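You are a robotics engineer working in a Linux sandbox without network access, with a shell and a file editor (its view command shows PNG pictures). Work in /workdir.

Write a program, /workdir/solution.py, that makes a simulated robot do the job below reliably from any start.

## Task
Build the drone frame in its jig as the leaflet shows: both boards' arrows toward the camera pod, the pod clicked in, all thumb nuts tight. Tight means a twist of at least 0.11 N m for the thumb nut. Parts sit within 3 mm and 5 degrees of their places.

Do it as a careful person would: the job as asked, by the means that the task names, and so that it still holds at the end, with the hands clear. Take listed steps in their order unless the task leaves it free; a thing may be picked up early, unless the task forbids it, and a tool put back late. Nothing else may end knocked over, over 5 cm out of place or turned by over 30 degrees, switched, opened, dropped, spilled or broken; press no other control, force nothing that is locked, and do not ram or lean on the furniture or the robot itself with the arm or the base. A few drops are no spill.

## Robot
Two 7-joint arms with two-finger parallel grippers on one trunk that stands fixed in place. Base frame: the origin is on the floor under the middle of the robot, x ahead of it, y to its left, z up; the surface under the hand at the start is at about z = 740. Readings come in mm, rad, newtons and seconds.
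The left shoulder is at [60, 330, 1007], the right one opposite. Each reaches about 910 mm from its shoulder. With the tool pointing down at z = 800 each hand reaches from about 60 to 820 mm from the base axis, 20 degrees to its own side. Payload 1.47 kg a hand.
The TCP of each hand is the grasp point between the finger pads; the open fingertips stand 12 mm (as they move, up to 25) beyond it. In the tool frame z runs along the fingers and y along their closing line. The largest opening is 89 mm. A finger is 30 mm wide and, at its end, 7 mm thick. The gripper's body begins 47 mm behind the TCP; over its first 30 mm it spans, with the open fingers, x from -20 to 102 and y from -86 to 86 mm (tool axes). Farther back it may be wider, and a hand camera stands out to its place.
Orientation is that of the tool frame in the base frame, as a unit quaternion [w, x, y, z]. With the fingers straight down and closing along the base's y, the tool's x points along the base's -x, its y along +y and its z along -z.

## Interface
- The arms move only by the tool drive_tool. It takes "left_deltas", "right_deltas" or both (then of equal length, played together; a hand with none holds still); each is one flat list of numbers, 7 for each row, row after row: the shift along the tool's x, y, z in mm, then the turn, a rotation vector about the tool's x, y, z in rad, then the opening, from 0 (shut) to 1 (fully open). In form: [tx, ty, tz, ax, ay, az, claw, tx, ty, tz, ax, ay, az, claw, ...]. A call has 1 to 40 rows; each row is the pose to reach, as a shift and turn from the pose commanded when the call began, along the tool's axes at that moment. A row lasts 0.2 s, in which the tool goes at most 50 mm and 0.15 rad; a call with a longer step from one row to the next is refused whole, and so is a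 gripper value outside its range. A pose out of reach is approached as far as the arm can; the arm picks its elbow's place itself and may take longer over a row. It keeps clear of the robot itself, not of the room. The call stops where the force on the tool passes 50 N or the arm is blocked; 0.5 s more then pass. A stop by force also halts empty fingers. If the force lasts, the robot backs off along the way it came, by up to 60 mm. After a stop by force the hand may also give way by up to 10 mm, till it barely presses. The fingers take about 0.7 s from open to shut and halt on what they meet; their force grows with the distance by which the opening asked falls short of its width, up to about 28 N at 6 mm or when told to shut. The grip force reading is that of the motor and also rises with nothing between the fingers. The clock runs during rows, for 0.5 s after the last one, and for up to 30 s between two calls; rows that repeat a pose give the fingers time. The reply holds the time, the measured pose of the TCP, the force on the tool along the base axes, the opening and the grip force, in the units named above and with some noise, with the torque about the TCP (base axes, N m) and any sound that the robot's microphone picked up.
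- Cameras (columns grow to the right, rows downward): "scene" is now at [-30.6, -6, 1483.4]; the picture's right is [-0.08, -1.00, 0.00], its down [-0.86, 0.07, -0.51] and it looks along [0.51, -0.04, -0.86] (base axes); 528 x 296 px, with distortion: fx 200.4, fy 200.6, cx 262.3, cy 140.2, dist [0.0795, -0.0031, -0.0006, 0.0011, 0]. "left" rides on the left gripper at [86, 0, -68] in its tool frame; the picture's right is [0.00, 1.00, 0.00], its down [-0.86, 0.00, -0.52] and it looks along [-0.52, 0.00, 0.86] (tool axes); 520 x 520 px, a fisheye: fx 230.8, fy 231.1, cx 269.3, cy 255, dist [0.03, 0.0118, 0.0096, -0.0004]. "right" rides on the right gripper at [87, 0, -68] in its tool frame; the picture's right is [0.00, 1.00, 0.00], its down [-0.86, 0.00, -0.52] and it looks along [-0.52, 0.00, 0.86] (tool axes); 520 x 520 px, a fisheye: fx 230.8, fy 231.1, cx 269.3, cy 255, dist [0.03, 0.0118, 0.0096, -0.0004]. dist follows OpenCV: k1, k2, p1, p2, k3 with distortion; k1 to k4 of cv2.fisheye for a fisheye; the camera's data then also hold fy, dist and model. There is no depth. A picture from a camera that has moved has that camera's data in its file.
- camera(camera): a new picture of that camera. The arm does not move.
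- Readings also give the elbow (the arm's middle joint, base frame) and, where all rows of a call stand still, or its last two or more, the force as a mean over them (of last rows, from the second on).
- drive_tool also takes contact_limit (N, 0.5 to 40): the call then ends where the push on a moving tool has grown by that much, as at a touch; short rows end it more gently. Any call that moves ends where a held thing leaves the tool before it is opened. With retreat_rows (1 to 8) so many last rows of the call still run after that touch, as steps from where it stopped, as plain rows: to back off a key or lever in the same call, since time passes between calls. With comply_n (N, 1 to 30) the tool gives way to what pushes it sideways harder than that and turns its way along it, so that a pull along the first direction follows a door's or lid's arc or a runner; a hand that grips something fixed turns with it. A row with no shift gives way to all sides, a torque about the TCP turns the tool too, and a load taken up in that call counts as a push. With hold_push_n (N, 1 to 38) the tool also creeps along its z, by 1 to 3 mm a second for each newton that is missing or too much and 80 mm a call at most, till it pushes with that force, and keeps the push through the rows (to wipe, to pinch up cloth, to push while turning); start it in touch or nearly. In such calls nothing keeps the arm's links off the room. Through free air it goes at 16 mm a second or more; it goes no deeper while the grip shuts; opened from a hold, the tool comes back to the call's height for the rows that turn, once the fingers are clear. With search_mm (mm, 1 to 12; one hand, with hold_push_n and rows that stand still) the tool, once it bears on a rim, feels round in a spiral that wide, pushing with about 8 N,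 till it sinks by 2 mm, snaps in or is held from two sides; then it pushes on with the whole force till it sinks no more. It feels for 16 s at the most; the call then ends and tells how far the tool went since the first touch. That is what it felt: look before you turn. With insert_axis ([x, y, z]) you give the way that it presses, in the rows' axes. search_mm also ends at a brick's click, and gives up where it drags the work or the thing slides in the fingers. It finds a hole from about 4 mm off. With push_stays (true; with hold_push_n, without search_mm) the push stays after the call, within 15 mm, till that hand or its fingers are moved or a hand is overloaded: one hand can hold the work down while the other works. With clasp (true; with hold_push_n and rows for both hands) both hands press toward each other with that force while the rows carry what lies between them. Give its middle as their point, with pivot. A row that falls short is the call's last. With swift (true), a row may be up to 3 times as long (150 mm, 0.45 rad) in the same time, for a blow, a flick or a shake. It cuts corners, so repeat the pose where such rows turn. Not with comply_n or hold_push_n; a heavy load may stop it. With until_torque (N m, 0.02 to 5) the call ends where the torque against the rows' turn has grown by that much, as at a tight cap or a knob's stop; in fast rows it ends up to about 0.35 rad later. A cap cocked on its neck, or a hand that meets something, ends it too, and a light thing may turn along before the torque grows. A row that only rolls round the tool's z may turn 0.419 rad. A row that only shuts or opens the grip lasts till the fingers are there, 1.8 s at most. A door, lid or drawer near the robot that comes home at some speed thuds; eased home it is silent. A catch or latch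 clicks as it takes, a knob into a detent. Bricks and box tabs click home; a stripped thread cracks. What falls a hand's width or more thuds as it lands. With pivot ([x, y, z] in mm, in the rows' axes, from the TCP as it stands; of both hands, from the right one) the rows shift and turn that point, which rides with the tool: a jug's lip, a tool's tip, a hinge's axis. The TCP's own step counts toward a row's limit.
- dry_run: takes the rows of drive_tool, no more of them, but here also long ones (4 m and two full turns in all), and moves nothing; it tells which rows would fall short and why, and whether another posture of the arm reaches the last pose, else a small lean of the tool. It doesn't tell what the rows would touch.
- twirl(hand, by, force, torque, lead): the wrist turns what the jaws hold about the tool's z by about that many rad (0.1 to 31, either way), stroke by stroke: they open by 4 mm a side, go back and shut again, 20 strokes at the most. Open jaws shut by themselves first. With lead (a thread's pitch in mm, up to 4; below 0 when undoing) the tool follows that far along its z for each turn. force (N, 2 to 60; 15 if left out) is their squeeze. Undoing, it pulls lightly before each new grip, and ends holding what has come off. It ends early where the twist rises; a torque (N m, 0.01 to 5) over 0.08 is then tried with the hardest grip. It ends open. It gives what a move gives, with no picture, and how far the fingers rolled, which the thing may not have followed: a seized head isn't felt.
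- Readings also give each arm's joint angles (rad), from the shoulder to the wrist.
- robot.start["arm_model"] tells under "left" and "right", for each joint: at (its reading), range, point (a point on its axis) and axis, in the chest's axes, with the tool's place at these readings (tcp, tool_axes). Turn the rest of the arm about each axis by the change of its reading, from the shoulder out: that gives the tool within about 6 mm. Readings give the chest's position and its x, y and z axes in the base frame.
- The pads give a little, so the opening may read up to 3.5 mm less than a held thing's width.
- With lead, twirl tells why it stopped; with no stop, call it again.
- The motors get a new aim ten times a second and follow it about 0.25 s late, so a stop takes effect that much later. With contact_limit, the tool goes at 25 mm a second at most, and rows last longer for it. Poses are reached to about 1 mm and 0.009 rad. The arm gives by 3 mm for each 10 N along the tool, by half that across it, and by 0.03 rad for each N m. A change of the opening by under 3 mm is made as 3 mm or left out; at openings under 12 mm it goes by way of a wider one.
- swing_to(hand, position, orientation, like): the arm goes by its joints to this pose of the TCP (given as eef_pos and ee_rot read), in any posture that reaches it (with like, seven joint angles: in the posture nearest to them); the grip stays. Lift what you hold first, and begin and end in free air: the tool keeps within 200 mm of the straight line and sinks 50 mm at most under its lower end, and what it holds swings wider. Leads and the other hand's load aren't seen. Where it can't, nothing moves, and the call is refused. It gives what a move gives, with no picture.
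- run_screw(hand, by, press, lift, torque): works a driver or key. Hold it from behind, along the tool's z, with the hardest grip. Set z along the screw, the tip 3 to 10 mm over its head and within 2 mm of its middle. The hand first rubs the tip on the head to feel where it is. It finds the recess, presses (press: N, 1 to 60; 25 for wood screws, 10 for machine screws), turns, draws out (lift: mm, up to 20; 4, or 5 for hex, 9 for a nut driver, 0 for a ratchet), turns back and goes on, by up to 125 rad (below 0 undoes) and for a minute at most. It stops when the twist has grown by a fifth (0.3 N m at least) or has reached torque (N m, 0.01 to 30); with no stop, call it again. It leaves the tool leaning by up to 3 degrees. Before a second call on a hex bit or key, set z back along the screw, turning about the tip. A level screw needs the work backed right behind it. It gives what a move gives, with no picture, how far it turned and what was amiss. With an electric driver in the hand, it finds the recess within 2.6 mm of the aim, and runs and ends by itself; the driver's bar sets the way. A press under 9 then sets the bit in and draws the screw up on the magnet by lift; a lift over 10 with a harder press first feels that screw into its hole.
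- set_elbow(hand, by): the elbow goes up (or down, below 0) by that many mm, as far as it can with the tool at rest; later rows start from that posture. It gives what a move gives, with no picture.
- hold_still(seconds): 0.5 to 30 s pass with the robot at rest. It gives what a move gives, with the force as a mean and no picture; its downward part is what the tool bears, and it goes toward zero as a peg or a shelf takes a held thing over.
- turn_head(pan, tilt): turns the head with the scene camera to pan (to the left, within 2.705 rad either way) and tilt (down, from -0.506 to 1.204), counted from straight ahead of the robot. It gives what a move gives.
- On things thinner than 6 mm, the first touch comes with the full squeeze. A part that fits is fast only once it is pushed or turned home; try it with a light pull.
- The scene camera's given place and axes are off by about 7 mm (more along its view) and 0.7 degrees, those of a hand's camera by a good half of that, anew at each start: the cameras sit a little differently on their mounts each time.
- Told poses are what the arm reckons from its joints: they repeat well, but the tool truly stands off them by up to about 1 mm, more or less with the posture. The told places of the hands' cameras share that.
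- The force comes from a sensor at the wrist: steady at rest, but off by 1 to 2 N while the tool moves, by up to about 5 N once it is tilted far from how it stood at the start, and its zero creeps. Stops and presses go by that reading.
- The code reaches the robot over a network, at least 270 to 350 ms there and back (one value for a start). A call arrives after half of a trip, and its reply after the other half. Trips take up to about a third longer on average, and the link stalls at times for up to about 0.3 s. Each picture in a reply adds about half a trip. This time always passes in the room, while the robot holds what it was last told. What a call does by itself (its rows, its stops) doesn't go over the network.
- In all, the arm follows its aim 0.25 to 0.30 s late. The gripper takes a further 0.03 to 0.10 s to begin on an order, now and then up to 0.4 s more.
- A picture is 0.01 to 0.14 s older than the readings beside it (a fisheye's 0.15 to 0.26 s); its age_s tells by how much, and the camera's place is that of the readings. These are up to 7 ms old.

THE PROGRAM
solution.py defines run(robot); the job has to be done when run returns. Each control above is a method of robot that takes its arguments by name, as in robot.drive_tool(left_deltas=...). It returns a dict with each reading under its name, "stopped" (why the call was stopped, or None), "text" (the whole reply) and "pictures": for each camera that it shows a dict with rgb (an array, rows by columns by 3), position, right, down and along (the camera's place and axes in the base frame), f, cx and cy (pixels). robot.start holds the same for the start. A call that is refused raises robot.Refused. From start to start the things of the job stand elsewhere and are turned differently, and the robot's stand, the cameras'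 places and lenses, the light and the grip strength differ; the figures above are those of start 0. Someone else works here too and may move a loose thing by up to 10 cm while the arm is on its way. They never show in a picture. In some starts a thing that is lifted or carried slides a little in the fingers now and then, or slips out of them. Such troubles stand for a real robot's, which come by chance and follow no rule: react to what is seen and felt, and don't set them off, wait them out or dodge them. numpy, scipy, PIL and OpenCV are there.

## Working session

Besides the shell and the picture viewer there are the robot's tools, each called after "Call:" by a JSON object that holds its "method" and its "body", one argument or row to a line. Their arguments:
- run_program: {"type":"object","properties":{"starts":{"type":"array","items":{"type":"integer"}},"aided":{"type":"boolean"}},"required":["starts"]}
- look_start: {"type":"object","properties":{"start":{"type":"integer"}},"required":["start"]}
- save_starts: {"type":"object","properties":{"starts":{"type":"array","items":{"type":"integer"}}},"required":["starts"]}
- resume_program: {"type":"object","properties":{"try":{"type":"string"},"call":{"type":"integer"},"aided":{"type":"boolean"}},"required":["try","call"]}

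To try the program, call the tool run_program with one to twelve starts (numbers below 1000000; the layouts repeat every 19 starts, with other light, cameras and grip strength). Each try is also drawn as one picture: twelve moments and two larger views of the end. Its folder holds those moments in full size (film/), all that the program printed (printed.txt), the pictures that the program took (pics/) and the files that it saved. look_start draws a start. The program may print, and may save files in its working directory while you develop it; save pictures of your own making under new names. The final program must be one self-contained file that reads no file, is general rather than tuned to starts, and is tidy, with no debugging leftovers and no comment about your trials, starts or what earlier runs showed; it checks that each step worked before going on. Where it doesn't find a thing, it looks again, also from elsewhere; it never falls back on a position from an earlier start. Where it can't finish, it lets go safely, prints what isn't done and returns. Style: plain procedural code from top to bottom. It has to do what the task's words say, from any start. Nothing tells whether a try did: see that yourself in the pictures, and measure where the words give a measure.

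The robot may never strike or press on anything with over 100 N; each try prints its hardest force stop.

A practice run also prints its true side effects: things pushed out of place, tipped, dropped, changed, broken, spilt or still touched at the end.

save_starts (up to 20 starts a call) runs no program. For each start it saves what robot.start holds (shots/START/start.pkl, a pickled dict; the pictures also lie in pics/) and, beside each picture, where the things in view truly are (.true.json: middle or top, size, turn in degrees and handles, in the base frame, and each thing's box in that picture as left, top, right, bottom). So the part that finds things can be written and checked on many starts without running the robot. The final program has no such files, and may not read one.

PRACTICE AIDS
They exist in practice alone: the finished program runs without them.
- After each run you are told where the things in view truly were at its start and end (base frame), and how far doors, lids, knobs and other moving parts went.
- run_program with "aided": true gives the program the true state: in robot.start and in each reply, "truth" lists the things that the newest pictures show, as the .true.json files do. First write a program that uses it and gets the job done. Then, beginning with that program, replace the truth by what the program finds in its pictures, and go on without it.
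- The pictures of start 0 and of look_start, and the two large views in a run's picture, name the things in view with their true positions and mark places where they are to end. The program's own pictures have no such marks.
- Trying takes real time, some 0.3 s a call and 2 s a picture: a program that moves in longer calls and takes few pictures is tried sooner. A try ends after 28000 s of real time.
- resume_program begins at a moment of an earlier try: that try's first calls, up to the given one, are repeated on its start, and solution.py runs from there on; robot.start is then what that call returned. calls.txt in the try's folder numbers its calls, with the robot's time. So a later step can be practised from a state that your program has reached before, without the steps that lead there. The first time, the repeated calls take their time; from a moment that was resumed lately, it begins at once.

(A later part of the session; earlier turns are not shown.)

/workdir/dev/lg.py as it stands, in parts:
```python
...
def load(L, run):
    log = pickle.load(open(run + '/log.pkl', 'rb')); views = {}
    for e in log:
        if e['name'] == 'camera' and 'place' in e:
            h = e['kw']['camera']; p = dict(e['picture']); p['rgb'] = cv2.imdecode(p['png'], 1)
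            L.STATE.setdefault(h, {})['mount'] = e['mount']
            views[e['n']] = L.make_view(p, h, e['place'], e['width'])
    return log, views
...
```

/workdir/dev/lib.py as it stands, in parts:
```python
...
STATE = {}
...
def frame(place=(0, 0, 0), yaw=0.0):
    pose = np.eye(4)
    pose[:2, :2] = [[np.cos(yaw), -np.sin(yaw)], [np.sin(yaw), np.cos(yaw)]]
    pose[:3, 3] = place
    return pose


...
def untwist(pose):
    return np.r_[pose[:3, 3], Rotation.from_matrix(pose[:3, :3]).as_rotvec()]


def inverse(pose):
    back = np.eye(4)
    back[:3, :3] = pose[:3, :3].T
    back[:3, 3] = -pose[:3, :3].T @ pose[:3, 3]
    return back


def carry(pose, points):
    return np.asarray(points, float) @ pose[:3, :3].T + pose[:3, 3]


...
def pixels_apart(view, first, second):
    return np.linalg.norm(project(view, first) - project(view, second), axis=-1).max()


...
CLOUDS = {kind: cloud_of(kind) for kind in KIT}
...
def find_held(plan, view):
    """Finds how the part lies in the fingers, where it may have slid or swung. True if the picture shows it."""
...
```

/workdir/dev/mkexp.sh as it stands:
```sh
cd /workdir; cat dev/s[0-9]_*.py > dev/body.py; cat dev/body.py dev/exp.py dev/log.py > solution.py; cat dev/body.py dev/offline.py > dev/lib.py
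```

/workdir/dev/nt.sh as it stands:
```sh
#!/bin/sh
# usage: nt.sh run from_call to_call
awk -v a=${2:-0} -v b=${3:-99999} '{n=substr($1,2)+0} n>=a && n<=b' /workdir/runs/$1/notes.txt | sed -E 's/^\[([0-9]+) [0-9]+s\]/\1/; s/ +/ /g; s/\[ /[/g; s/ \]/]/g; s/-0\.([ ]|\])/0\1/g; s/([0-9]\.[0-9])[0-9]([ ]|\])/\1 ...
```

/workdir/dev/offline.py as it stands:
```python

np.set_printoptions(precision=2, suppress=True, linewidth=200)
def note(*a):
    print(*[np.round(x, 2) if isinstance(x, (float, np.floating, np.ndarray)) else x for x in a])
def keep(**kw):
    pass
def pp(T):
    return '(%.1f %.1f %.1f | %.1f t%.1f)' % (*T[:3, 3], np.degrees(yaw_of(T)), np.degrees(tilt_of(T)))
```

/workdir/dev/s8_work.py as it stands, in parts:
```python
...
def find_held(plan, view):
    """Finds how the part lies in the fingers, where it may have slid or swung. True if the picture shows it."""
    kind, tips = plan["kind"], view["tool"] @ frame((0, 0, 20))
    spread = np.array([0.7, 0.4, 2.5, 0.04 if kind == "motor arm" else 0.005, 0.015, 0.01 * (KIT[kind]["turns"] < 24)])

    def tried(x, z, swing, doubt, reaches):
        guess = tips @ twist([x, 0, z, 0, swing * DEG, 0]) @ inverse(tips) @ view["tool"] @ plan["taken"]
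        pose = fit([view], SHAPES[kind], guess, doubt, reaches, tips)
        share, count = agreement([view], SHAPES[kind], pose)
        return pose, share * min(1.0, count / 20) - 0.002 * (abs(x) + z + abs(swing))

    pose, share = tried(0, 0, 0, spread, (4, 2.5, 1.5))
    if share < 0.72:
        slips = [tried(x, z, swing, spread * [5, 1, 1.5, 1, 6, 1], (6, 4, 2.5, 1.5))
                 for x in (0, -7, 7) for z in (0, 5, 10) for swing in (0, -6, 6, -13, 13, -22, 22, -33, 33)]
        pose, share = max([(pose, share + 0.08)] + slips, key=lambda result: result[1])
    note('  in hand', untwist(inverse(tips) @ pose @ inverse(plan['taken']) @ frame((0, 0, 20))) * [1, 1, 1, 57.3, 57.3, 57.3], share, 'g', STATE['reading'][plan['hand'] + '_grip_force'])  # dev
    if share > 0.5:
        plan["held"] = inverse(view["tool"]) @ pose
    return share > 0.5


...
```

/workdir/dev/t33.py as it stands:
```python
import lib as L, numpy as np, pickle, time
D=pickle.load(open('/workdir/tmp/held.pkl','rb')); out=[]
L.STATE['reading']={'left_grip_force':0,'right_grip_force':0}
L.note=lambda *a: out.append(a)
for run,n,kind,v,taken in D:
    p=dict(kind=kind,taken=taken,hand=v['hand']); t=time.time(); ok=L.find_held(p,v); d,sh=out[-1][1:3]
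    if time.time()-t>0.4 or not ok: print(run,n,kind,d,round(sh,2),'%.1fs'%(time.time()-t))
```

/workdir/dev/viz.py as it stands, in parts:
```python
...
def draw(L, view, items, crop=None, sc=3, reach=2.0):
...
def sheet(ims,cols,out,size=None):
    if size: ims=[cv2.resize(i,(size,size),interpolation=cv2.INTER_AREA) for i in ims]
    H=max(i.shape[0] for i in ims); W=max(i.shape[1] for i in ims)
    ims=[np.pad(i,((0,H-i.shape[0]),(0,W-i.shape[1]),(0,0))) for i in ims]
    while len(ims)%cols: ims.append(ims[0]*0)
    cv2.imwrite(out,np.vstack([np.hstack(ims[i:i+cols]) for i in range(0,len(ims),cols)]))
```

```bash
cd /workdir/dev && export OMP_NUM_THREADS=1 OPENBLAS_NUM_THREADS=1 && cat > t34.py <<'E'
import lib as L, numpy as np, pickle, time, viz
D=pickle.load(open('/workdir/tmp/held.pkl','rb')); out=[]
L.STATE['reading']={'left_grip_force':0,'right_grip_force':0}
L.note=lambda *a: out.append(a)
ims=[]
for run,n,kind,v,taken in D:
    if kind not in ('spacer','thumb nut'): continue
    p=dict(kind=kind,taken=taken,hand=v['hand']); t=time.time(); ok=L.find_held(p,v); d,sh=out[-1][1:3]
    print(run[4:],n,kind[:3],np.round(d[[0,1,2,4]],1),round(sh,2),'*' if time.time()-t>0.4 else '', end=' | ')
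    if time.time()-t>0.4:
        ims.append(viz.draw(L,v,[(kind,v['tool']@taken)],crop=110,sc=4)); ims.append(viz.draw(L,v,[(kind,v['tool']@p['held'])],crop=110,sc=4))
viz.sheet(ims[:12],4,'/workdir/tmp/a.png')
E
python3 t34.py
```

```text
start38 311 spa [-0.3  0.2  0.3 -0.3] 0.85  | start38 314 spa [-0.2  0.2  0.2 -0.1] 0.82  | start38 335 spa [-0.   0.1  0.3  0. ] 1.0  | start38 338 spa [-0.   0.   0.2 -0. ] 0.88  | start38 357 spa [-0.2  0.1  0.1 -0.2] 1.0  | start38 360 spa [-0.1  0.1  0.1 -0.1] 1.0  | start38 379 spa [ 0.2  0.  -0.2  0.1] 1.0  | start38 382 spa [ 0.1  0.1 -0.2  0. ] 1.0  | start38 467 thu [-0.1  0.2 -0.4  0.1] 0.67 * | start39 303 spa [ 0.2 -0.   0.6  0.4] 0.93  | start39 306 spa [0.1 0.  0.5 0.3] 0.97  | start39 325 spa [-0.1 -0.  -0.   0. ] 1.0  | start39 328 spa [-0.1  0.  -0.   0.1] 0.97  | start39 347 spa [-0.3  0.1 -0.4 -0.2] 0.97  | start39 350 spa [-0.1  0.1 -0.5  0.1] 1.0  | start39 369 spa [ 0.2 -0.1 -0.   0.2] 1.0  | start39 372 spa [ 0.2 -0.  -0.   0.3] 1.0  | start39 414 thu [-0.1  0.   0.2  0.1] 1.0  | start39 417 thu [-0.2  0.   0.3  0.1] 1.0  | start43 386 spa [0.2 0.1 0.1 0.4] 1.0  | start43 389 spa [0.2 0.  0.1 0.3] 1.0  | start43 408 spa [-0.1  0.  -0.  -0. ] 1.0  | start43 411 spa [-0.   0.1 -0.   0. ] 1.0  | start43 431 spa [ 0.  -0.  -0.3  0.1] 0.81  | start43 438 spa [-0.  -0.  -0.2 -0.1] 0.97  | start42 331 spa [-0.   0.  -0.4  0.1] 1.0  | start42 334 spa [ 0.   0.  -0.5  0.2] 1.0  | start42 353 spa [-0.1  0.  -0.3 -0. ] 1.0  | start42 356 spa [ 0.   0.1 -0.3  0.2] 1.0  | start42 377 spa [-0.1  0.1  0.  -0. ] 1.0  | start42 380 spa [-0.   0.2 -0.   0.1] 1.0  | start42 399 spa [-0.   0.1  0.2  0.1] 0.93  | start42 402 spa [-0.   0.1  0.1 -0.1] 0.8  | start42 446 thu [-0.1  0.1 -0.7  0.1] 1.0  | start42 449 thu [-0.   0.1 -0.7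  0.1] 1.0  | start42 468 thu [0.2 0.  0.1 0. ] 0.79  | start42 471 thu [ 0.2  0.  -0.  -0.1] 1.0  | start42 490 thu [ 0.2  0.  -0.5 -0. ] 0.97  | start42 493 thu [ 0.2  0.1 -0.5 -0. ] 0.97  | start42 512 thu [-0.2  0.   0.1  0.1] 1.0  | start42 515 thu [-0.1  0.  -0.   0.1] 1.0  | start44 279 spa [ 0.  -0.1 -0.1  0.2] 1.0  | start44 282 spa [ 0.1 -0.1 -0.3  0.1] 1.0  | start44 302 spa [ 0.1  0.1 -0.3  0.2] 1.0  | start44 305 spa [ 0.1  0.  -0.2  0.2] 1.0  | start44 327 spa [-0.1  0.   0.6 -0.1] 1.0  | start44 330 spa [-0.   0.   0.5  0. ] 1.0  | start44 349 spa [-0.1  0.   0.3 -0. ] 0.94  | start44 352 spa [0.  0.  0.3 0.1] 0.94  | start44 401 thu [-0.3  0.  -0.1  0.2] 1.0  | start44 404 thu [-0.1 -0.  -0.2  0.1] 1.0  | start44 432 thu [-0.3  0.   0.1  0.1] 0.94  | start44 435 thu [-0.1  0.   0.   0.1] 1.0  | start44 457 thu [ 0.1  0.  -0.6  0. ] 0.82  | start44 460 thu [ 0.1 -0.  -0.7 -0.1] 1.0  | start44 479 thu [ 0.2 -0.1 -0.8 -0. ] 0.88  | start44 482 thu [ 0.2 -0.  -1.  -0.1] 1.0  | start49 282 spa [ 0.  -0.1  1.1  0. ] 0.83  | start49 285 spa [-0.1 -0.1  1.  -0.1] 0.86  | start49 307 spa [-0.2  0.1  0.2 -0.1] 0.97  | start49 310 spa [0.1 0.1 0.1 0.2] 0.97  | start49 329 spa [-4.8  0.2  4.3  2. ] 0.89 * | start49 332 spa [-6.1  0.2  5.5  3.8] 0.87 * | start49 335 spa [-0.2  0.1 -0.2 -0.1] 0.8  | start49 354 spa [-0.2 -0.  -0.2 -0. ] 0.88  | start49 357 spa [-0.1 -0.1 -0.3  0.1] 0.89  | start49 400 thu [-0.4  0.1 -0.7  0.1] 0.76  | start49 403 thu [-0.3  0.1 -0.4  0.2] 0.82  | 
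```

View /workdir/tmp/a.png

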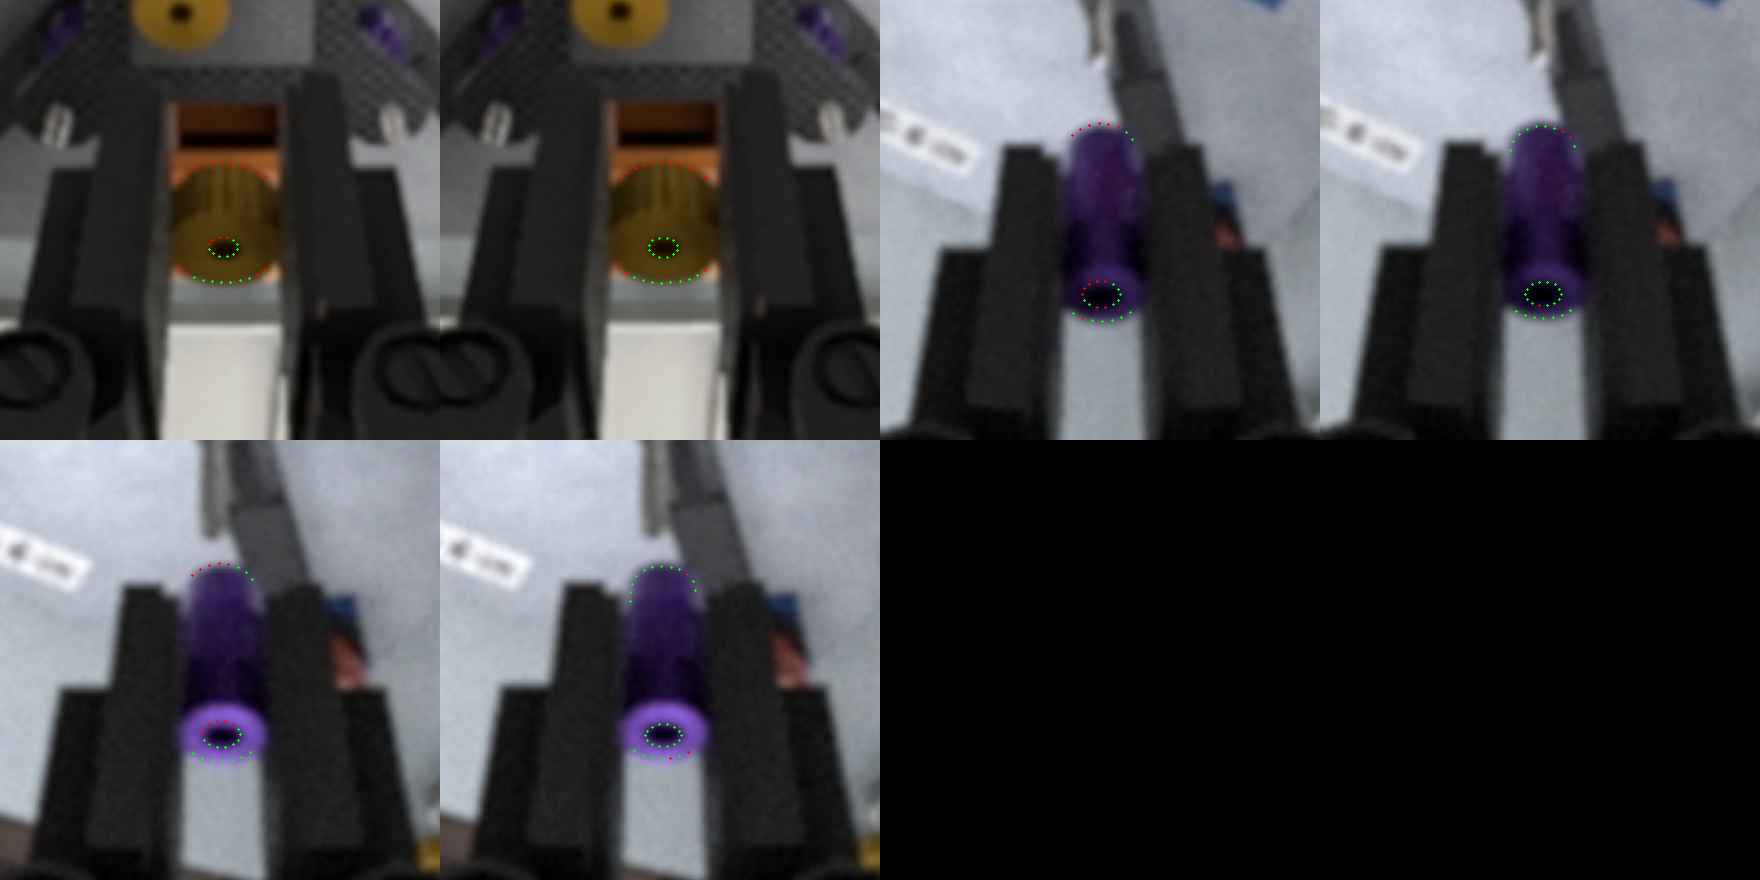

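```bash
cd /workdir && python3 - <<'E'
import re
s=open('dev/s8_work.py').read()
old='''        pose, share = max([(pose, share + 0.08)] + slips, key=lambda result: result[1])
'''
new='''        slips = [slip for slip in slips if pixels_apart(view, carry(pose, CLOUDS[kind]), carry(slip[0], CLOUDS[kind])) > 3]
        pose, share = max([(pose, share + 0.08)] + slips, key=lambda result: result[1])
'''
assert old in s
s=s.replace(old,new)
old='''        return pose, share * min(1.0, count / 20) - 0.002 * (abs(x) + z + abs(swing))
'''
new='''        moved = np.abs(untwist(inverse(tips) @ pose @ inverse(plan["taken"]) @ frame((0, 0, 20))))
        return pose, share * min(1.0, count / 20) - moved @ [0.008, 0, 0.003, 0, 0.12, 0]
'''
assert old in s
s=s.replace(old,new)
open('dev/s8_work.py','w').write(s)
E
sh dev/mkexp.sh; cd dev; OMP_NUM_THREADS=1 OPENBLAS_NUM_THREADS=1 python3 t33.py
```

```text
019_start38 286 camera pod [ 0.46 -0.02 -0.79 -0.02  0.18 -0.07] 0.72 1.1s
019_start38 467 thumb nut [-0.08  0.15 -0.42  0.    0.09 -0.  ] 0.67 0.9s
019_start39 231 speed controller [ 2.78 -0.23  1.08 -0.09  2.06  0.16] 0.89 1.9s
019_start39 234 speed controller [ 3.25 -0.23  0.63 -0.1   2.17  0.21] 0.85 1.9s
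019_start39 278 camera pod [-0.27  0.22  0.24 -0.03 -0.13  0.16] 0.75 1.1s
019_start39 394 top plate [-0.51 -0.04 -0.41 -0.09  0.3   0.34] 0.77 1.5s
019_start43 92 motor arm [-0.4   0.09  0.4  -0.31  0.43 -0.03] 0.8 1.4s
019_start43 95 motor arm [-0.49  0.15 -0.08 -0.04 -0.04 -0.12] 0.8 1.5s
020_start42 95 motor arm [-0.63  0.11  1.3   0.43 -5.04  0.01] 0.97 1.4s
020_start42 98 motor arm [-0.65  0.13  1.35  0.39 -5.09  0.03] 0.98 1.4s
020_start42 187 speed controller [ 5.43 -0.15  1.73  0.01  3.06 -0.08] 0.83 1.9s
020_start42 190 speed controller [ 5.44 -0.17  1.72  0.01  3.03 -0.08] 0.81 1.9s
020_start42 198 speed controller [ 5.46 -0.19  0.82 -0.01 -0.   -0.03] 0.87 1.9s
020_start42 201 speed controller [ 5.1  -0.19  1.14 -0.02 -0.39 -0.03] 0.85 1.9s
020_start42 209 speed controller [ 5.03 -0.18  0.3  -0.04 -3.81  0.02] 0.85 2.3s
020_start42 212 speed controller [ 5.22 -0.19  0.12 -0.02 -3.65 -0.03] 0.84 2.6s
020_start42 215 speed controller [ 4.99 -0.18  0.34 -0.05 -3.82  0.01] 0.84 3.1s
020_start42 422 top plate [-0.51  0.18 -0.54 -0.09  0.7   0.49] 0.76 1.9s
020_start42 425 top plate [-0.52  0.16 -0.55 -0.12  0.61  0.39] 0.78 1.9s
020_start44 210 speed controller [ 3.57 -0.28  0.63  0.08  2.59 -0.12] 0.88 2.3s
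020_start44 213 speed controller [ 3.46 -0.26  0.74  0.07  2.4  -0.13] 0.84 2.5s
020_start44 232 flight controller [ 3.57  0.32  2.47  0.01 -0.57 -0.13] 0.76 2.1s
020_start44 235 flight controller [ 3.14  0.3   2.66  0.02 -1.54 -0.1 ] 0.82 2.3s
020_start49 232 flight controller [ 0.5  -0.1  -0.31  0.12 -0.61 -0.97] 0.73 3.0s
020_start49 235 flight controller [ 0.48 -0.13 -0.17  0.12 -0.25 -0.93] 0.78 2.4s
020_start49 257 camera pod [ 0.7  -0.01 -1.15 -0.    0.1  -0.05] 0.74 1.5s
020_start49 329 spacer [-0.18 -0.01 -0.18 -0.02 -0.05  0.  ] 0.63 1.5s
020_start49 332 spacer [-0.21  0.15 -0.38 -0.02 -0.06  0.  ] 0.78 1.7s
```

Call:
{"method": "run_program", "body": {
  "starts": [45,46,47,50]
}}

```text
start 45: the program ran to its end; ended at 1384 s after 747 calls; force stops 0; side effects: none; picture: runs/021_start45/film.png
truly, at the start (base frame, mm): motor arm middle [636.0, 291.0, 759.0], turned -119.0 degrees; motor arm middle [543.0, 409.0, 768.0], turned -102.0 degrees; motor arm middle [509.0, 308.0, 772.0], turned -4.0 degrees; motor arm middle [505.0, 250.0, 772.0], turned -4.0 degrees; middle plate middle [365.0, 276.0, 755.0], turned -94.0 degrees; top plate middle [373.0, 393.0, 756.0], turned -94.0 degrees; speed controller middle [368.0, -160.0, 757.0], turned -90.0 degrees; flight controller middle [368.0, -242.0, 757.0], turned -90.0 degrees; spacer middle [637.0, -101.0, 754.0], turned 177.0 degrees; spacer middle [610.0, -318.0, 754.0], turned -101.0 degrees; spacer middle [604.0, -196.0, 754.0], turned 91.0 degrees; spacer middle [687.0, -224.0, 754.0], turned 86.0 degrees; thumb nut middle [427.0, -123.0, 751.0], turned 35.0 degrees; thumb nut middle [437.0, -259.0, 751.0], turned -71.0 degrees; thumb nut middle [293.0, -147.0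, 745.0], turned -125.0 degrees; thumb nut middle [436.0, -334.0, 745.0], turned -116.0 degrees
truly, at the end (base frame, mm): motor arm middle [422.0, 109.0, 772.0], turned 135.0 degrees; motor arm middle [539.0, 109.0, 772.0], turned 45.0 degrees; motor arm middle [422.0, -7.0, 772.0], turned -135.0 degrees; motor arm middle [538.0, -8.0, 772.0], turned -47.0 degrees; middle plate middle [480.0, 51.0, 760.0], turned -90.0 degrees; top plate middle [481.0, 32.0, 793.0], turned -90.0 degrees; speed controller middle [481.0, 51.0, 766.0], turned -91.0 degrees; spacer middle [448.0, 18.0, 776.0], turned 95.0 degrees; spacer middle [514.0, 84.0, 776.0], turned -103.0 degrees; spacer middle [447.0, 85.0, 776.0], turned -154.0 degrees; thumb nut middle [447.0, 19.0, 798.0], turned -97.0 degrees; thumb nut middle [448.0, 85.0, 798.0], turned -51.0 degrees; thumb nut middle [514.0, 84.0, 798.0], turned 118.0 degrees; thumb nut middle [513.0, 18.0, 798.0], turned -107.0 degrees; camera pod middle [481.0, 125.0, 774.0], turned -90.0 degrees; large kit tray middle [451.0, 341.0, 747.0], turned -94.0 degrees
Done: the frame is built and its nuts are tight.
real 3597 s, began 11:29:46

start 46: the program ran to its end; ended at 1271 s after 679 calls; force stops 0; side effects: none; picture: runs/021_start46/film.png
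truly, at the start (base frame, mm): motor arm middle [548.0, 418.0, 772.0], turned -2.0 degrees; motor arm middle [546.0, 360.0, 772.0], turned -2.0 degrees; motor arm middle [696.0, 330.0, 759.0], turned -108.0 degrees; motor arm middle [542.0, 245.0, 772.0], turned -2.0 degrees; middle plate middle [401.0, 267.0, 755.0], turned -92.0 degrees; top plate middle [405.0, 383.0, 756.0], turned -92.0 degrees; speed controller middle [418.0, -160.0, 757.0], turned -90.0 degrees; flight controller middle [418.0, -242.0, 757.0], turned -90.0 degrees; spacer middle [651.0, -244.0, 754.0], turned -158.0 degrees; spacer middle [659.0, -203.0, 754.0], turned -25.0 degrees; spacer middle [613.0, -224.0, 759.0], turned -5.0 degrees; spacer middle [656.0, -132.0, 754.0], turned 32.0 degrees; thumb nut middle [493.0, -187.0, 751.0], turned -15.0 degrees; thumb nut middle [504.0, -149.0, 751.0], turned 48.0 degrees; thumb nut middle [407.0, -95.0, 745.0], turned -92.0 degrees; thumb nut middle [556.0, -239.0, 751.0], turned 65.0 degrees
truly, at the end (base frame, mm): motor arm middle [472.0, -8.0, 772.0], turned -133.0 degrees; motor arm middle [589.0, 108.0, 772.0], turned 44.0 degrees; motor arm middle [471.0, 108.0, 772.0], turned 137.0 degrees; motor arm middle [586.0, -9.0, 772.0], turned -48.0 degrees; middle plate middle [530.0, 51.0, 760.0], turned -1.0 degrees; top plate middle [530.0, 32.0, 793.0], turned -91.0 degrees; speed controller middle [530.0, 51.0, 766.0], turned -91.0 degrees; flight controller middle [530.0, 51.0, 774.0], turned -91.0 degrees; spacer middle [496.0, 19.0, 776.0], turned -144.0 degrees; spacer middle [497.0, 84.0, 776.0], turned -131.0 degrees; spacer middle [563.0, 83.0, 776.0], turned 113.0 degrees; thumb nut middle [563.0, 84.0, 798.0], turned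 -76.0 degrees; thumb nut middle [562.0, 18.0, 798.0], turned 28.0 degrees; thumb nut middle [497.0, 85.0, 798.0], turned 77.0 degrees; thumb nut middle [496.0, 19.0, 798.0], turned 41.0 degrees; camera pod middle [531.0, 125.0, 774.0], turned -91.0 degrees
Done: the frame is built and its nuts are tight.
real 3273 s, began 11:29:44

start 47: the program ran to its end; ended at 1355 s after 698 calls; force stops 0; side effects: none; picture: runs/021_start47/film.png
truly, at the start (base frame, mm): motor arm middle [540.0, 319.0, 772.0], turned 0.0 degrees; motor arm middle [541.0, 261.0, 772.0], turned 0.0 degrees; motor arm middle [541.0, 203.0, 772.0], turned 0.0 degrees; motor arm middle [686.0, 100.0, 759.0], turned -88.0 degrees; middle plate middle [400.0, 161.0, 755.0], turned -90.0 degrees; top plate middle [399.0, 278.0, 756.0], turned -90.0 degrees; speed controller middle [425.0, -247.0, 757.0], turned -90.0 degrees; flight controller middle [426.0, -329.0, 757.0], turned -90.0 degrees; spacer middle [617.0, -263.0, 759.0], turned 32.0 degrees; spacer middle [727.0, -173.0, 754.0], turned -19.0 degrees; spacer middle [730.0, -323.0, 754.0], turned -172.0 degrees; spacer middle [650.0, -421.0, 754.0], turned 74.0 degrees; thumb nut middle [553.0, -436.0, 745.0], turned 16.0 degrees; thumb nut middle [356.0, -279.0, 745.0], turned 174.0 degrees; thumb nut middle [459.0, -425.0, 745.0], turned 172.0 degrees; thumb nut middle [521.0, -236.0, 751.0], turned 49.0 degrees
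truly, at the end (base frame, mm): motor arm middle [472.0, -108.0, 772.0], turned -134.0 degrees; motor arm middle [590.0, 8.0, 772.0], turned 44.0 degrees; motor arm middle [587.0, -108.0, 772.0], turned -46.0 degrees; motor arm middle [472.0, 8.0, 772.0], turned 137.0 degrees; middle plate middle [530.0, -49.0, 760.0], turned 179.0 degrees; top plate middle [530.0, -68.0, 793.0], turned -91.0 degrees; spacer middle [498.0, -15.0, 776.0], turned 107.0 degrees; spacer middle [563.0, -82.0, 776.0], turned 151.0 degrees; spacer middle [497.0, -81.0, 776.0], turned -41.0 degrees; spacer middle [563.0, -17.0, 776.0], turned -156.0 degrees; thumb nut middle [498.0, -15.0, 798.0], turned -93.0 degrees; camera pod middle [531.0, 25.0, 774.0], turned -91.0 degrees; hardware tray middle [508.0, -299.0, 748.0], turned -90.0 degrees; large kit tray middle [481.0, 232.0, 747.0], turned -90.0 degrees
Done: the frame is built and its nuts are tight.
real 3743 s, began 11:29:46

start 50: the program ran to its end; ended at 1265 s after 667 calls; force stops 0; side effects: none; picture: runs/021_start50/film.png
truly, at the start (base frame, mm): motor arm middle [509.0, 472.0, 772.0], turned 0.0 degrees; motor arm middle [509.0, 414.0, 772.0], turned 0.0 degrees; motor arm middle [509.0, 356.0, 772.0], turned 0.0 degrees; motor arm middle [637.0, 234.0, 766.0], turned 141.0 degrees; middle plate middle [368.0, 315.0, 755.0], turned -90.0 degrees; top plate middle [368.0, 432.0, 756.0], turned -90.0 degrees; speed controller middle [368.0, -110.0, 757.0], turned -90.0 degrees; flight controller middle [368.0, -192.0, 757.0], turned -90.0 degrees; spacer middle [607.0, -113.0, 754.0], turned -37.0 degrees; spacer middle [605.0, -175.0, 754.0], turned -91.0 degrees; spacer middle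 [690.0, -118.0, 754.0], turned 92.0 degrees; spacer middle [678.0, -215.0, 754.0], turned -40.0 degrees; thumb nut middle [545.0, -275.0, 745.0], turned -95.0 degrees; thumb nut middle [293.0, -116.0, 745.0], turned 53.0 degrees; thumb nut middle [481.0, -244.0, 751.0], turned 93.0 degrees; thumb nut middle [448.0, -212.0, 751.0], turned 50.0 degrees
truly, at the end (base frame, mm): motor arm middle [421.0, 42.0, 772.0], turned -136.0 degrees; motor arm middle [536.0, 40.0, 772.0], turned -47.0 degrees; motor arm middle [538.0, 157.0, 772.0], turned 44.0 degrees; motor arm middle [423.0, 158.0, 772.0], turned 134.0 degrees; middle plate middle [480.0, 100.0, 760.0], turned -91.0 degrees; top plate middle [480.0, 80.0, 793.0], turned -90.0 degrees; speed controller middle [479.0, 99.0, 766.0], turned -90.0 degrees; flight controller middle [480.0, 99.0, 774.0], turned -91.0 degrees; spacer middle [447.0, 133.0, 776.0], turned -28.0 degrees; spacer middle [446.0, 67.0, 776.0], turned -81.0 degrees; spacer middle [513.0, 65.0, 776.0], turned -134.0 degrees; spacer middle [513.0, 132.0, 776.0], turned 110.0 degrees; thumb nut middle [513.0, 66.0, 798.0], turned -131.0 degrees; thumb nut middle [447.0, 133.0, 798.0], turned -155.0 degrees; thumb nut middle [513.0, 132.0, 798.0], turned -132.0 degrees; thumb nut middle [447.0, 67.0, 798.0], turned -62.0 degrees
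Done: the frame is built and its nuts are tight.
real 3518 s, began 11:29:46
```

```bash
cd /workdir; for r in 45 46 47 50; do echo "== $r"; sh dev/nt.sh 021_start$r | grep -v "^[0-9]* \(frame\|seen\|shut\|in hand\|take\|down\|seated\|pod\)" | cut -c1-150; done
```

```text
== 45
89 touched, tips 1.9 [-0.3 -0.2 1.] feel 2.5
134 touched, tips 7.2 [-0.6 0.1 0.9] feel 0.0
134 NOT TAKEN (540.6 398.0 779.5 | -102.3 t3.4) stopped in row 7 (left hand): the force on the tool changed by as much as was asked; the commanded pos
143 touched, tips 5.0 [-0.7 -0.3 0.9] feel 0.0
143 NOT TAKEN (546.6 423.6 779.4 | -102.2 t3.0) stopped in row 7 (left hand): the force on the tool changed by as much as was asked; the commanded pos
152 touched, tips 6.4 [-0.9 0.1 1.2] feel 0.0
152 NOT TAKEN (543.6 409.6 779.5 | -102.2 t2.9) stopped in row 7 (left hand): the force on the tool changed by as much as was asked; the commanded pos
161 touched, tips 7.6 [-0.7 -0.2 0.8] feel 0.0
161 NOT TAKEN (538.2 390.6 778.8 | -102.2 t3.0) stopped in row 7 (left hand): the force on the tool changed by as much as was asked; the commanded pos
165 changed motor arm (479.0 84.1 770.7 | 148.9 t11.2) -> ['(556.3 469.8 751.1 | -102.3 t3.0)']
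173 touched, tips 7.6 [-1.3 0.2 1.] feel 0.0
173 NOT TAKEN (540.6 398.9 779.5 | 77.9 t2.9) stopped in row 7 (left hand): the force on the tool changed by as much as was asked; the commanded pose 
199 touched, tips 1.4 [-0.8 0. 0.9] feel 2.5
306 not arrived right (567.6 -360.9 865.0 | 45.0 t0.0) (565.4 -361.8 850.6 | 44.8 t0.1) [-0.0 0.2 -0.0 2.0 0. 0.8 -0.8]
514 search [-1.8 -2.8 1.5] [1.4 1.6 0.7] stopped in row 4 (right hand): it sank and bears again, or is held from two sides; the commanded pose is now 
537 search [1.3 1.7 0.8] [-0.8 -1. 1.7] stopped in row 4 (right hand): it sank and bears again, or is held from two sides; the commanded pose is now t
544 nut right [2.7 0.8 0.] (0.9 54)
561 turned 37.5 stopped in row 11 (right hand): the torque grew by the amount asked; the commanded pose is now the measured one snap
566 nut right [2.7 0.7 0.] (1.0 54)
571 turned 1.5 stopped in row 6 (right hand): the torque grew by the amount asked; the commanded pose is now the measured one snap
577 nut left [2.2 -0.4 0.] (1.0 53)
594 turned 37.9 stopped in row 12 (left hand): the torque grew by the amount asked; the commanded pose is now the measured one snap
599 nut left [2.0 -1.5 0.] (0.9 53)
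616 turned 38.0 stopped in row 13 (left hand): the torque grew by the amount asked; the commanded pose is now the measured one snap
621 arm left 0 0 6.7 0.83
626 arm left 180 0 6.7 2.49
634 arm left 180 0 6.7 0.33
637 arm left 180 0 6.7 -2.73
645 arm left 180 0 6.7 -0.35
648 arm left 0 0 6.7 -0.38
651 nut left [1.5 0.3 0.] (1.0 53)
680 tight [-0.0 0.0 0.0 0.0 0.1 0.1 0.1 0.1 0.2] zero -0.01
680 turned 36.3 None snap
685 nut left [2.1 0.2 0.] (0.9 53)
701 tight [0.0 0.1 0.1 0.1 0.1 0.1 0.1 0.0] zero -0.0
701 turned 0.0 None snap
706 nut left [1.6 -0.5 0.] (0.9 53)
724 tight [-0.0 0.0 0.0 -0.0 0.0 0.0 0.0 0.1 0.1 0.1] zero -0.0
724 turned 0.4 None snap
729 nut left [0.6 1.0 0.] (0.9 53)
742 tight [-0.0 0.0 0.0 0.1 0.2] zero -0.01
742 turned 0.6 None snap
== 46
92 touched, tips 1.9 [0.1 -0.1 0.9] feel 2.5
246 not arrived right (629.1 -255.4 865.0 | 60.0 t0.0) (628.0 -255.9 846.1 | 60.0 t0.3) [0.3 0.4 -0.2 1.7 0.1 0.9 -1.]
287 search [0.0 -0.3 -4.8] [-0.2 -0.4 0.4] stopped in row 4 (right hand): it sank and bears again, or is held from two sides; the commanded pose is no
454 nut right [0.7 -0.0 0.] (0.8 54)
471 turned 38.3 stopped in row 13 (right hand): the torque grew by the amount asked; the commanded pose is now the measured one snap
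476 nut right [0.4 -0.2 0.] (1.0 54)
493 turned 37.7 stopped in row 12 (right hand): the torque grew by the amount asked; the commanded pose is now the measured one snap
499 nut left [0.4 -0.8 0.] (1.0 53)
516 turned 37.8 stopped in row 12 (left hand): the torque grew by the amount asked; the commanded pose is now the measured one snap
521 nut left [0.8 -1.2 0.] (0.8 53)
538 turned 38.1 stopped in row 13 (left hand): the torque grew by the amount asked; the commanded pose is now the measured one snap
543 arm left 0 0 6.7 5.91
551 arm left 0 0 6.7 4.06
561 arm left 0 0 6.7 2.43
569 arm left 0 0 6.7 1.24
572 arm left 180 0 6.8 -6.61
580 arm left 180 0 6.8 -0.79
583 arm left 0 0 6.7 3.48
591 arm left 0 0 6.7 0.82
594 nut left [0.0 1.3 0.] (1.0 53)
608 tight [-0.0 0.0 0.1 0.1 0.1 0.2] zero -0.0
608 turned 0.0 None snap
613 nut left [0.3 0.9 0.] (0.9 53)
627 tight [0.0 0.0 0.1 0.1 0.1 0.2] zero 0.0
627 turned 0.0 None snap
632 nut left [-0.3 1.0 0.] (0.9 53)
651 tight [-0.0 0.0 0.0 0.0 0.0 -0.0 0.1 0.1 0.1 0.1 0.2] zero 0.0
651 turned 0.6 None snap
656 nut left [-1.0 2.1 0.] (1.0 53)
674 tight [0. 0.0 0.0 0.0 0.0 0.1 0.1 0.1 0.1 0.2] zero 0.01
674 turned 0.0 None snap
== 47
111 touched, tips 1.5 [0. 0. 2.5] feel 2.5
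277 not arrived right (646.7 -211.4 865.0 | -120.0 t0.0) (646.3 -212.4 850.3 | -120.0 t0.1) [0.2 0.5 -0.0 1.6 0.0 0.9 2.2]
296 search [-0.5 -0.6 -4.2] [-0.2 -0.9 0.4] stopped in row 4 (right hand): it sank and bears again, or is held from two sides; the commanded pose is n
319 search [-2. -3.6 -1.4] [1.3 0.3 0.6] stopped in row 4 (right hand): it sank and bears again, or is held from two sides; the commanded pose is now 
390 search [-0.0 3.2 0.6] [1.1 -3.9 5.3] None
395 not arrived left (389.8 499.9 967.1 | -21.8 t0.0) (393.8 502.9 969.1 | -22.1 t0.6) [-0.3 -0.3 -0.1 2.3 -0.0 1.1 -0.8]
415 search [0.9 1.9 0.4] [-0.6 -0.5 0.6] stopped in row 4 (right hand): it sank and bears again, or is held from two sides; the commanded pose is now 
488 nut right [0.9 0.8 0.] (0.9 53)
497 turned 12.6 stopped in row 5 (right hand): the torque grew by the amount asked; the commanded pose is now the measured one snap
502 nut right [1.1 2.0 0.] (1.0 53)
515 turned 27.6 stopped in row 14 (right hand): the torque grew by the amount asked; the commanded pose is now the measured one snap
520 nut right [0.4 1.8 0.] (0.9 53)
537 turned 37.9 stopped in row 12 (right hand): the torque grew by the amount asked; the commanded pose is now the measured one snap
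542 nut right [1.0 1.7 0.] (0.9 54)
559 turned 37.4 stopped in row 11 (right hand): the torque grew by the amount asked; the commanded pose is now the measured one snap
564 arm right 0 0 6.7 4.48
572 arm right 0 0 6.7 2.19
582 arm right 0 0 6.7 2.01
590 arm right 0 0 6.7 -0.38
593 arm right 0 0 6.7 2.12
601 arm right 0 0 6.7 -0.1
604 arm right 180 0 6.7 0.6
607 nut right [-0.5 2.9 0.] (1.0 53)
624 not tight [-0.0 0.0 0.1 0.1 0.1 0.1 0.1] zero -0.02
628 tight [-0.0 0.1 0.2] zero -0.02
628 turned 10.3 None snap
633 nut right [-0.2 2.7 0.] (0.9 53)
648 tight [-0.0 0.1 0.0 0.1 0.1 0.2 0.2] zero -0.01
648 turned 0.0 None snap
653 nut right [-0.2 2.7 0.] (0.8 53)
665 tight [0.0 0.1 0.1 0.2] zero -0.02
665 turned 0.6 None snap
670 nut right [0.4 2.9 0.] (0.7 53)
693 tight [-0.0 0.0 0.0 0.1 0.1 0.1 0.2] zero -0.02
693 turned 25.4 None snap
== 50
213 search [0.7 -0.2 -1.6] [-0.2 -0.1 0.7] stopped in row 4 (right hand): it sank and bears again, or is held from two sides; the commanded pose is no
243 not arrived left (575.5 -58.8 865.0 | -60.0 t6.0) (573.4 -58.4 851.2 | -60.1 t5.8) [0.6 0.6 0. 1.5 0.0 0.9 -0.4]
424 not arrived right (513.7 124.8 835.5 | 89.7 t0.0) (515.8 124.4 836.4 | 89.5 t0.2) [0.7 0.7 0.0 1.3 -0.0 1.0 -0.7]
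452 search [0.4 -0.6 1.1] [0.1 -0.6 0.6] stopped in row 4 (right hand): it sank and bears again, or is held from two sides; the commanded pose is now 
482 nut left [1.1 0.1 0.] (0.8 54)
495 turned 23.2 stopped in row 4 (left hand): the torque grew by the amount asked; the commanded pose is now the measured one snap
500 nut left [0.8 0.6 0.] (1.0 54)
517 turned 37.7 stopped in row 11 (left hand): the torque grew by the amount asked; the commanded pose is now the measured one snap
522 nut left [0.8 -0.2 0.] (1.0 54)
539 turned 37.7 stopped in row 11 (left hand): the torque grew by the amount asked; the commanded pose is now the measured one snap
544 nut left [1.3 -1.1 0.] (0.9 54)
561 turned 38.0 stopped in row 12 (left hand): the torque grew by the amount asked; the commanded pose is now the measured one snap
566 arm left 0 0 6.7 0.84
571 arm left 0 0 6.7 1.88
574 arm left 180 0 6.7 -1.8
577 arm left 180 0 6.7 -0.05
580 nut left [1.1 -0.6 0.] (0.9 54)
596 tight [-0.0 0.0 0.0 0.0 0.1 0.1 0.2 0.1] zero 0.0
596 turned 0.2 None snap
601 nut left [1.1 -1.4 0.] (0.8 54)
616 tight [-0.0 0.0 0.0 0.1 0.1 0.1 0.1] zero 0.01
616 turned 0.0 None snap
621 nut left [0.2 -1.0 0.] (0.9 54)
637 tight [-0.0 0.0 0.0 0.0 0.1 0.1 0.2 0.2] zero 0.01
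637 turned 0.4 None snap
642 nut left [-0.2 -0.4 0.] (0.9 54)
662 tight [-0.0 0.0 0.0 0.0 0.1 0.1 0.2 0.2] zero 0.0
662 turned 14.9 None snap
```

View /workdir/runs/021_start47/film.png

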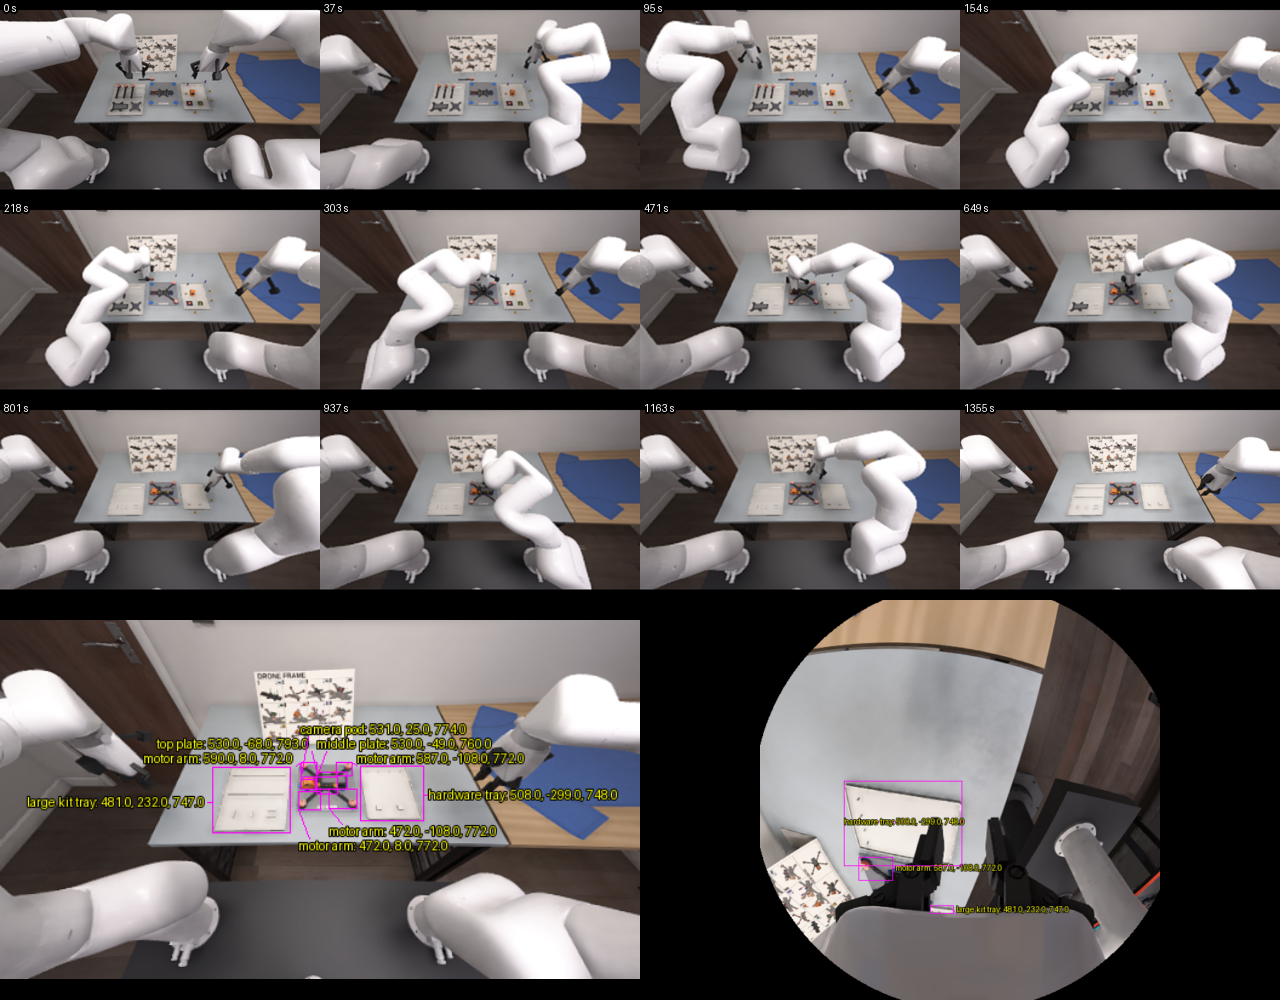

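```bash
cd /workdir/dev && cat t32.py lgp.py; grep -h "tight" ../runs/021_start4[5-7]/notes.txt ../runs/021_start50/notes.txt | cut -c1-150; ls ../runs/021_start46; cat ../runs/021_start46/printed.txt
```

```text
import lib as L, lg, numpy as np, sys, viz
for run in sys.argv[1:]:
    log,views=lg.load(L,'/workdir/runs/'+run); print(run)
    puts=[e for e in log if e.get('what')=='put']; jig=puts[0]['jig']; cams=[e for e in log if e['name']=='camera']
    cur=[0]*4; ims=[]
    n0=[e['n'] for e in puts if e['plan']['kind']=='middle plate'][0]-4
    for c in cams:
        if c['n']<n0 or c['stack'][1] not in ('mount_one','tighten'): continue
        v=views[c['n']]; s=''; P=[]
        last=[e for e in puts if e['n']<c['n']][-1]
        for i in range(4):
            seat=last['frame']@L.KIT['motor arm']['seats'][i]@L.frame((12.7,0,0))
            p=L.fit([v],L.SHAPES['motor arm'],seat@L.frame(yaw=cur[i])@L.frame((-12.7,0,0)),(.6,.4,0,0,0,.04),(4,2.5,1.5),seat); sh,cnt=L.agreement([v],L.SHAPES['motor arm'],p)
            P.append(('motor arm',p))
            if sh>.3 and cnt>60:
                cur[i]=L.yaw_of(L.inverse(seat)@p); d=L.inverse(jig@L.KIT['motor arm']['seats'][i])@p
                s+=' | %4.1f° tip %4.1f'%(np.degrees(cur[i]),L.carry(d,[113,0,0])[1])
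            else: s+=' | '+' '*14
        print(c['n'],last['plan']['kind'][:6],s,L.untwist(L.inverse(jig)@last['frame'])[[0,1,5]]*[1,1,57.3])
        ims.append(viz.draw(L,v,P,sc=2)[200:900,100:940])
    viz.sheet([ims[0],ims[3],ims[8],ims[-1]],2,'/workdir/tmp/a_%s.png'%run[-2:])
import pickle, sys, numpy as np
np.set_printoptions(precision=1, suppress=True, linewidth=220)
log=pickle.load(open('/workdir/runs/'+sys.argv[1]+'/log.pkl','rb')); a,b=int(sys.argv[2]),int(sys.argv[3])
h='left'
for e in log:
    if e['name']=='keep' or not a<=e.get('n',a)<=b: continue
    if 'refused' in e: print('REFUSED',e['name'],e['refused'][:200]); continue
    kw=e['kw']; r=e['reply']
    for k in ('left','right'):
        if k+'_deltas' in kw or kw.get('hand')==k or kw.get('camera')==k: h=k
    if e['name'] in ('hold_still','camera') and len(sys.argv)<5: continue
    rows=np.reshape(kw.get(h+'_deltas',np.zeros(7)),(-1,7))
    print(e['n'],'%.0fs'%r['t'],h[0],'/'.join(x for x in e['stack'][1:5] if x not in('drive',)),len(rows),{k:(v if not isinstance(v,list) else '') for k,v in kw.items() if 'deltas' not in k} or '',np.array(r[h+'_eef_pos']),'F',np.array(r[h+'_contact_force']),'Mz',r[h+'_ft_torque'][2],'w',r[h+'_gripper_width'],'g',r[h+'_grip_force'],'J',np.array(r[h+'_joint angles']),r.get('heard') or '',(r['stopped'] or '')[:110])
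[680 1291s]   tight [-0.06  0.07  0.07  0.08  0.12  0.12  0.18  0.17  0.23] zero -0.01
[701 1320s]   tight [0.01 0.16 0.15 0.17 0.17 0.15 0.14 0.09] zero -0.0
[724 1350s]   tight [-0.03  0.06  0.03 -0.04  0.06  0.06  0.08  0.13  0.17  0.18] zero -0.0
[742 1374s]   tight [-0.03  0.09  0.09  0.17  0.21] zero -0.01
[608 1173s]   tight [-0.01  0.08  0.1   0.14  0.16  0.21] zero -0.0
[627 1199s]   tight [0.01 0.08 0.12 0.16 0.16 0.22] zero 0.0
[651 1231s]   tight [-0.01  0.06  0.09  0.07  0.02 -0.05  0.12  0.14  0.19  0.13  0.23] zero 0.0
[674 1262s]   tight [0.   0.02 0.05 0.04 0.06 0.12 0.13 0.13 0.17 0.26] zero 0.01
[624 1218s]   not tight [-0.01  0.06  0.12  0.15  0.17  0.15  0.18] zero -0.02
[628 1227s]   tight [-0.09  0.17  0.23] zero -0.02
[648 1253s]   tight [-0.05  0.1   0.06  0.13  0.14  0.2   0.2 ] zero -0.01
[665 1277s]   tight [0.04 0.16 0.17 0.2 ] zero -0.02
[693 1345s]   tight [-0.04  0.07  0.09  0.17  0.15  0.18  0.21] zero -0.02
[596 1152s]   tight [-0.02  0.04  0.08  0.09  0.11  0.13  0.2   0.17] zero 0.0
[616 1179s]   tight [-0.01  0.08  0.08  0.14  0.13  0.17  0.18] zero 0.01
[637 1207s]   tight [-0.06  0.05  0.07  0.08  0.12  0.14  0.2   0.21] zero 0.01
[662 1256s]   tight [-0.05  0.06  0.07  0.09  0.13  0.13  0.2   0.25] zero 0.0
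calls.txt
film
film.png
log.pkl
notes.txt
pics
printed.txt
solution.py
Done: the frame is built and its nuts are tight.
real 3273 s, began 11:29:44
```

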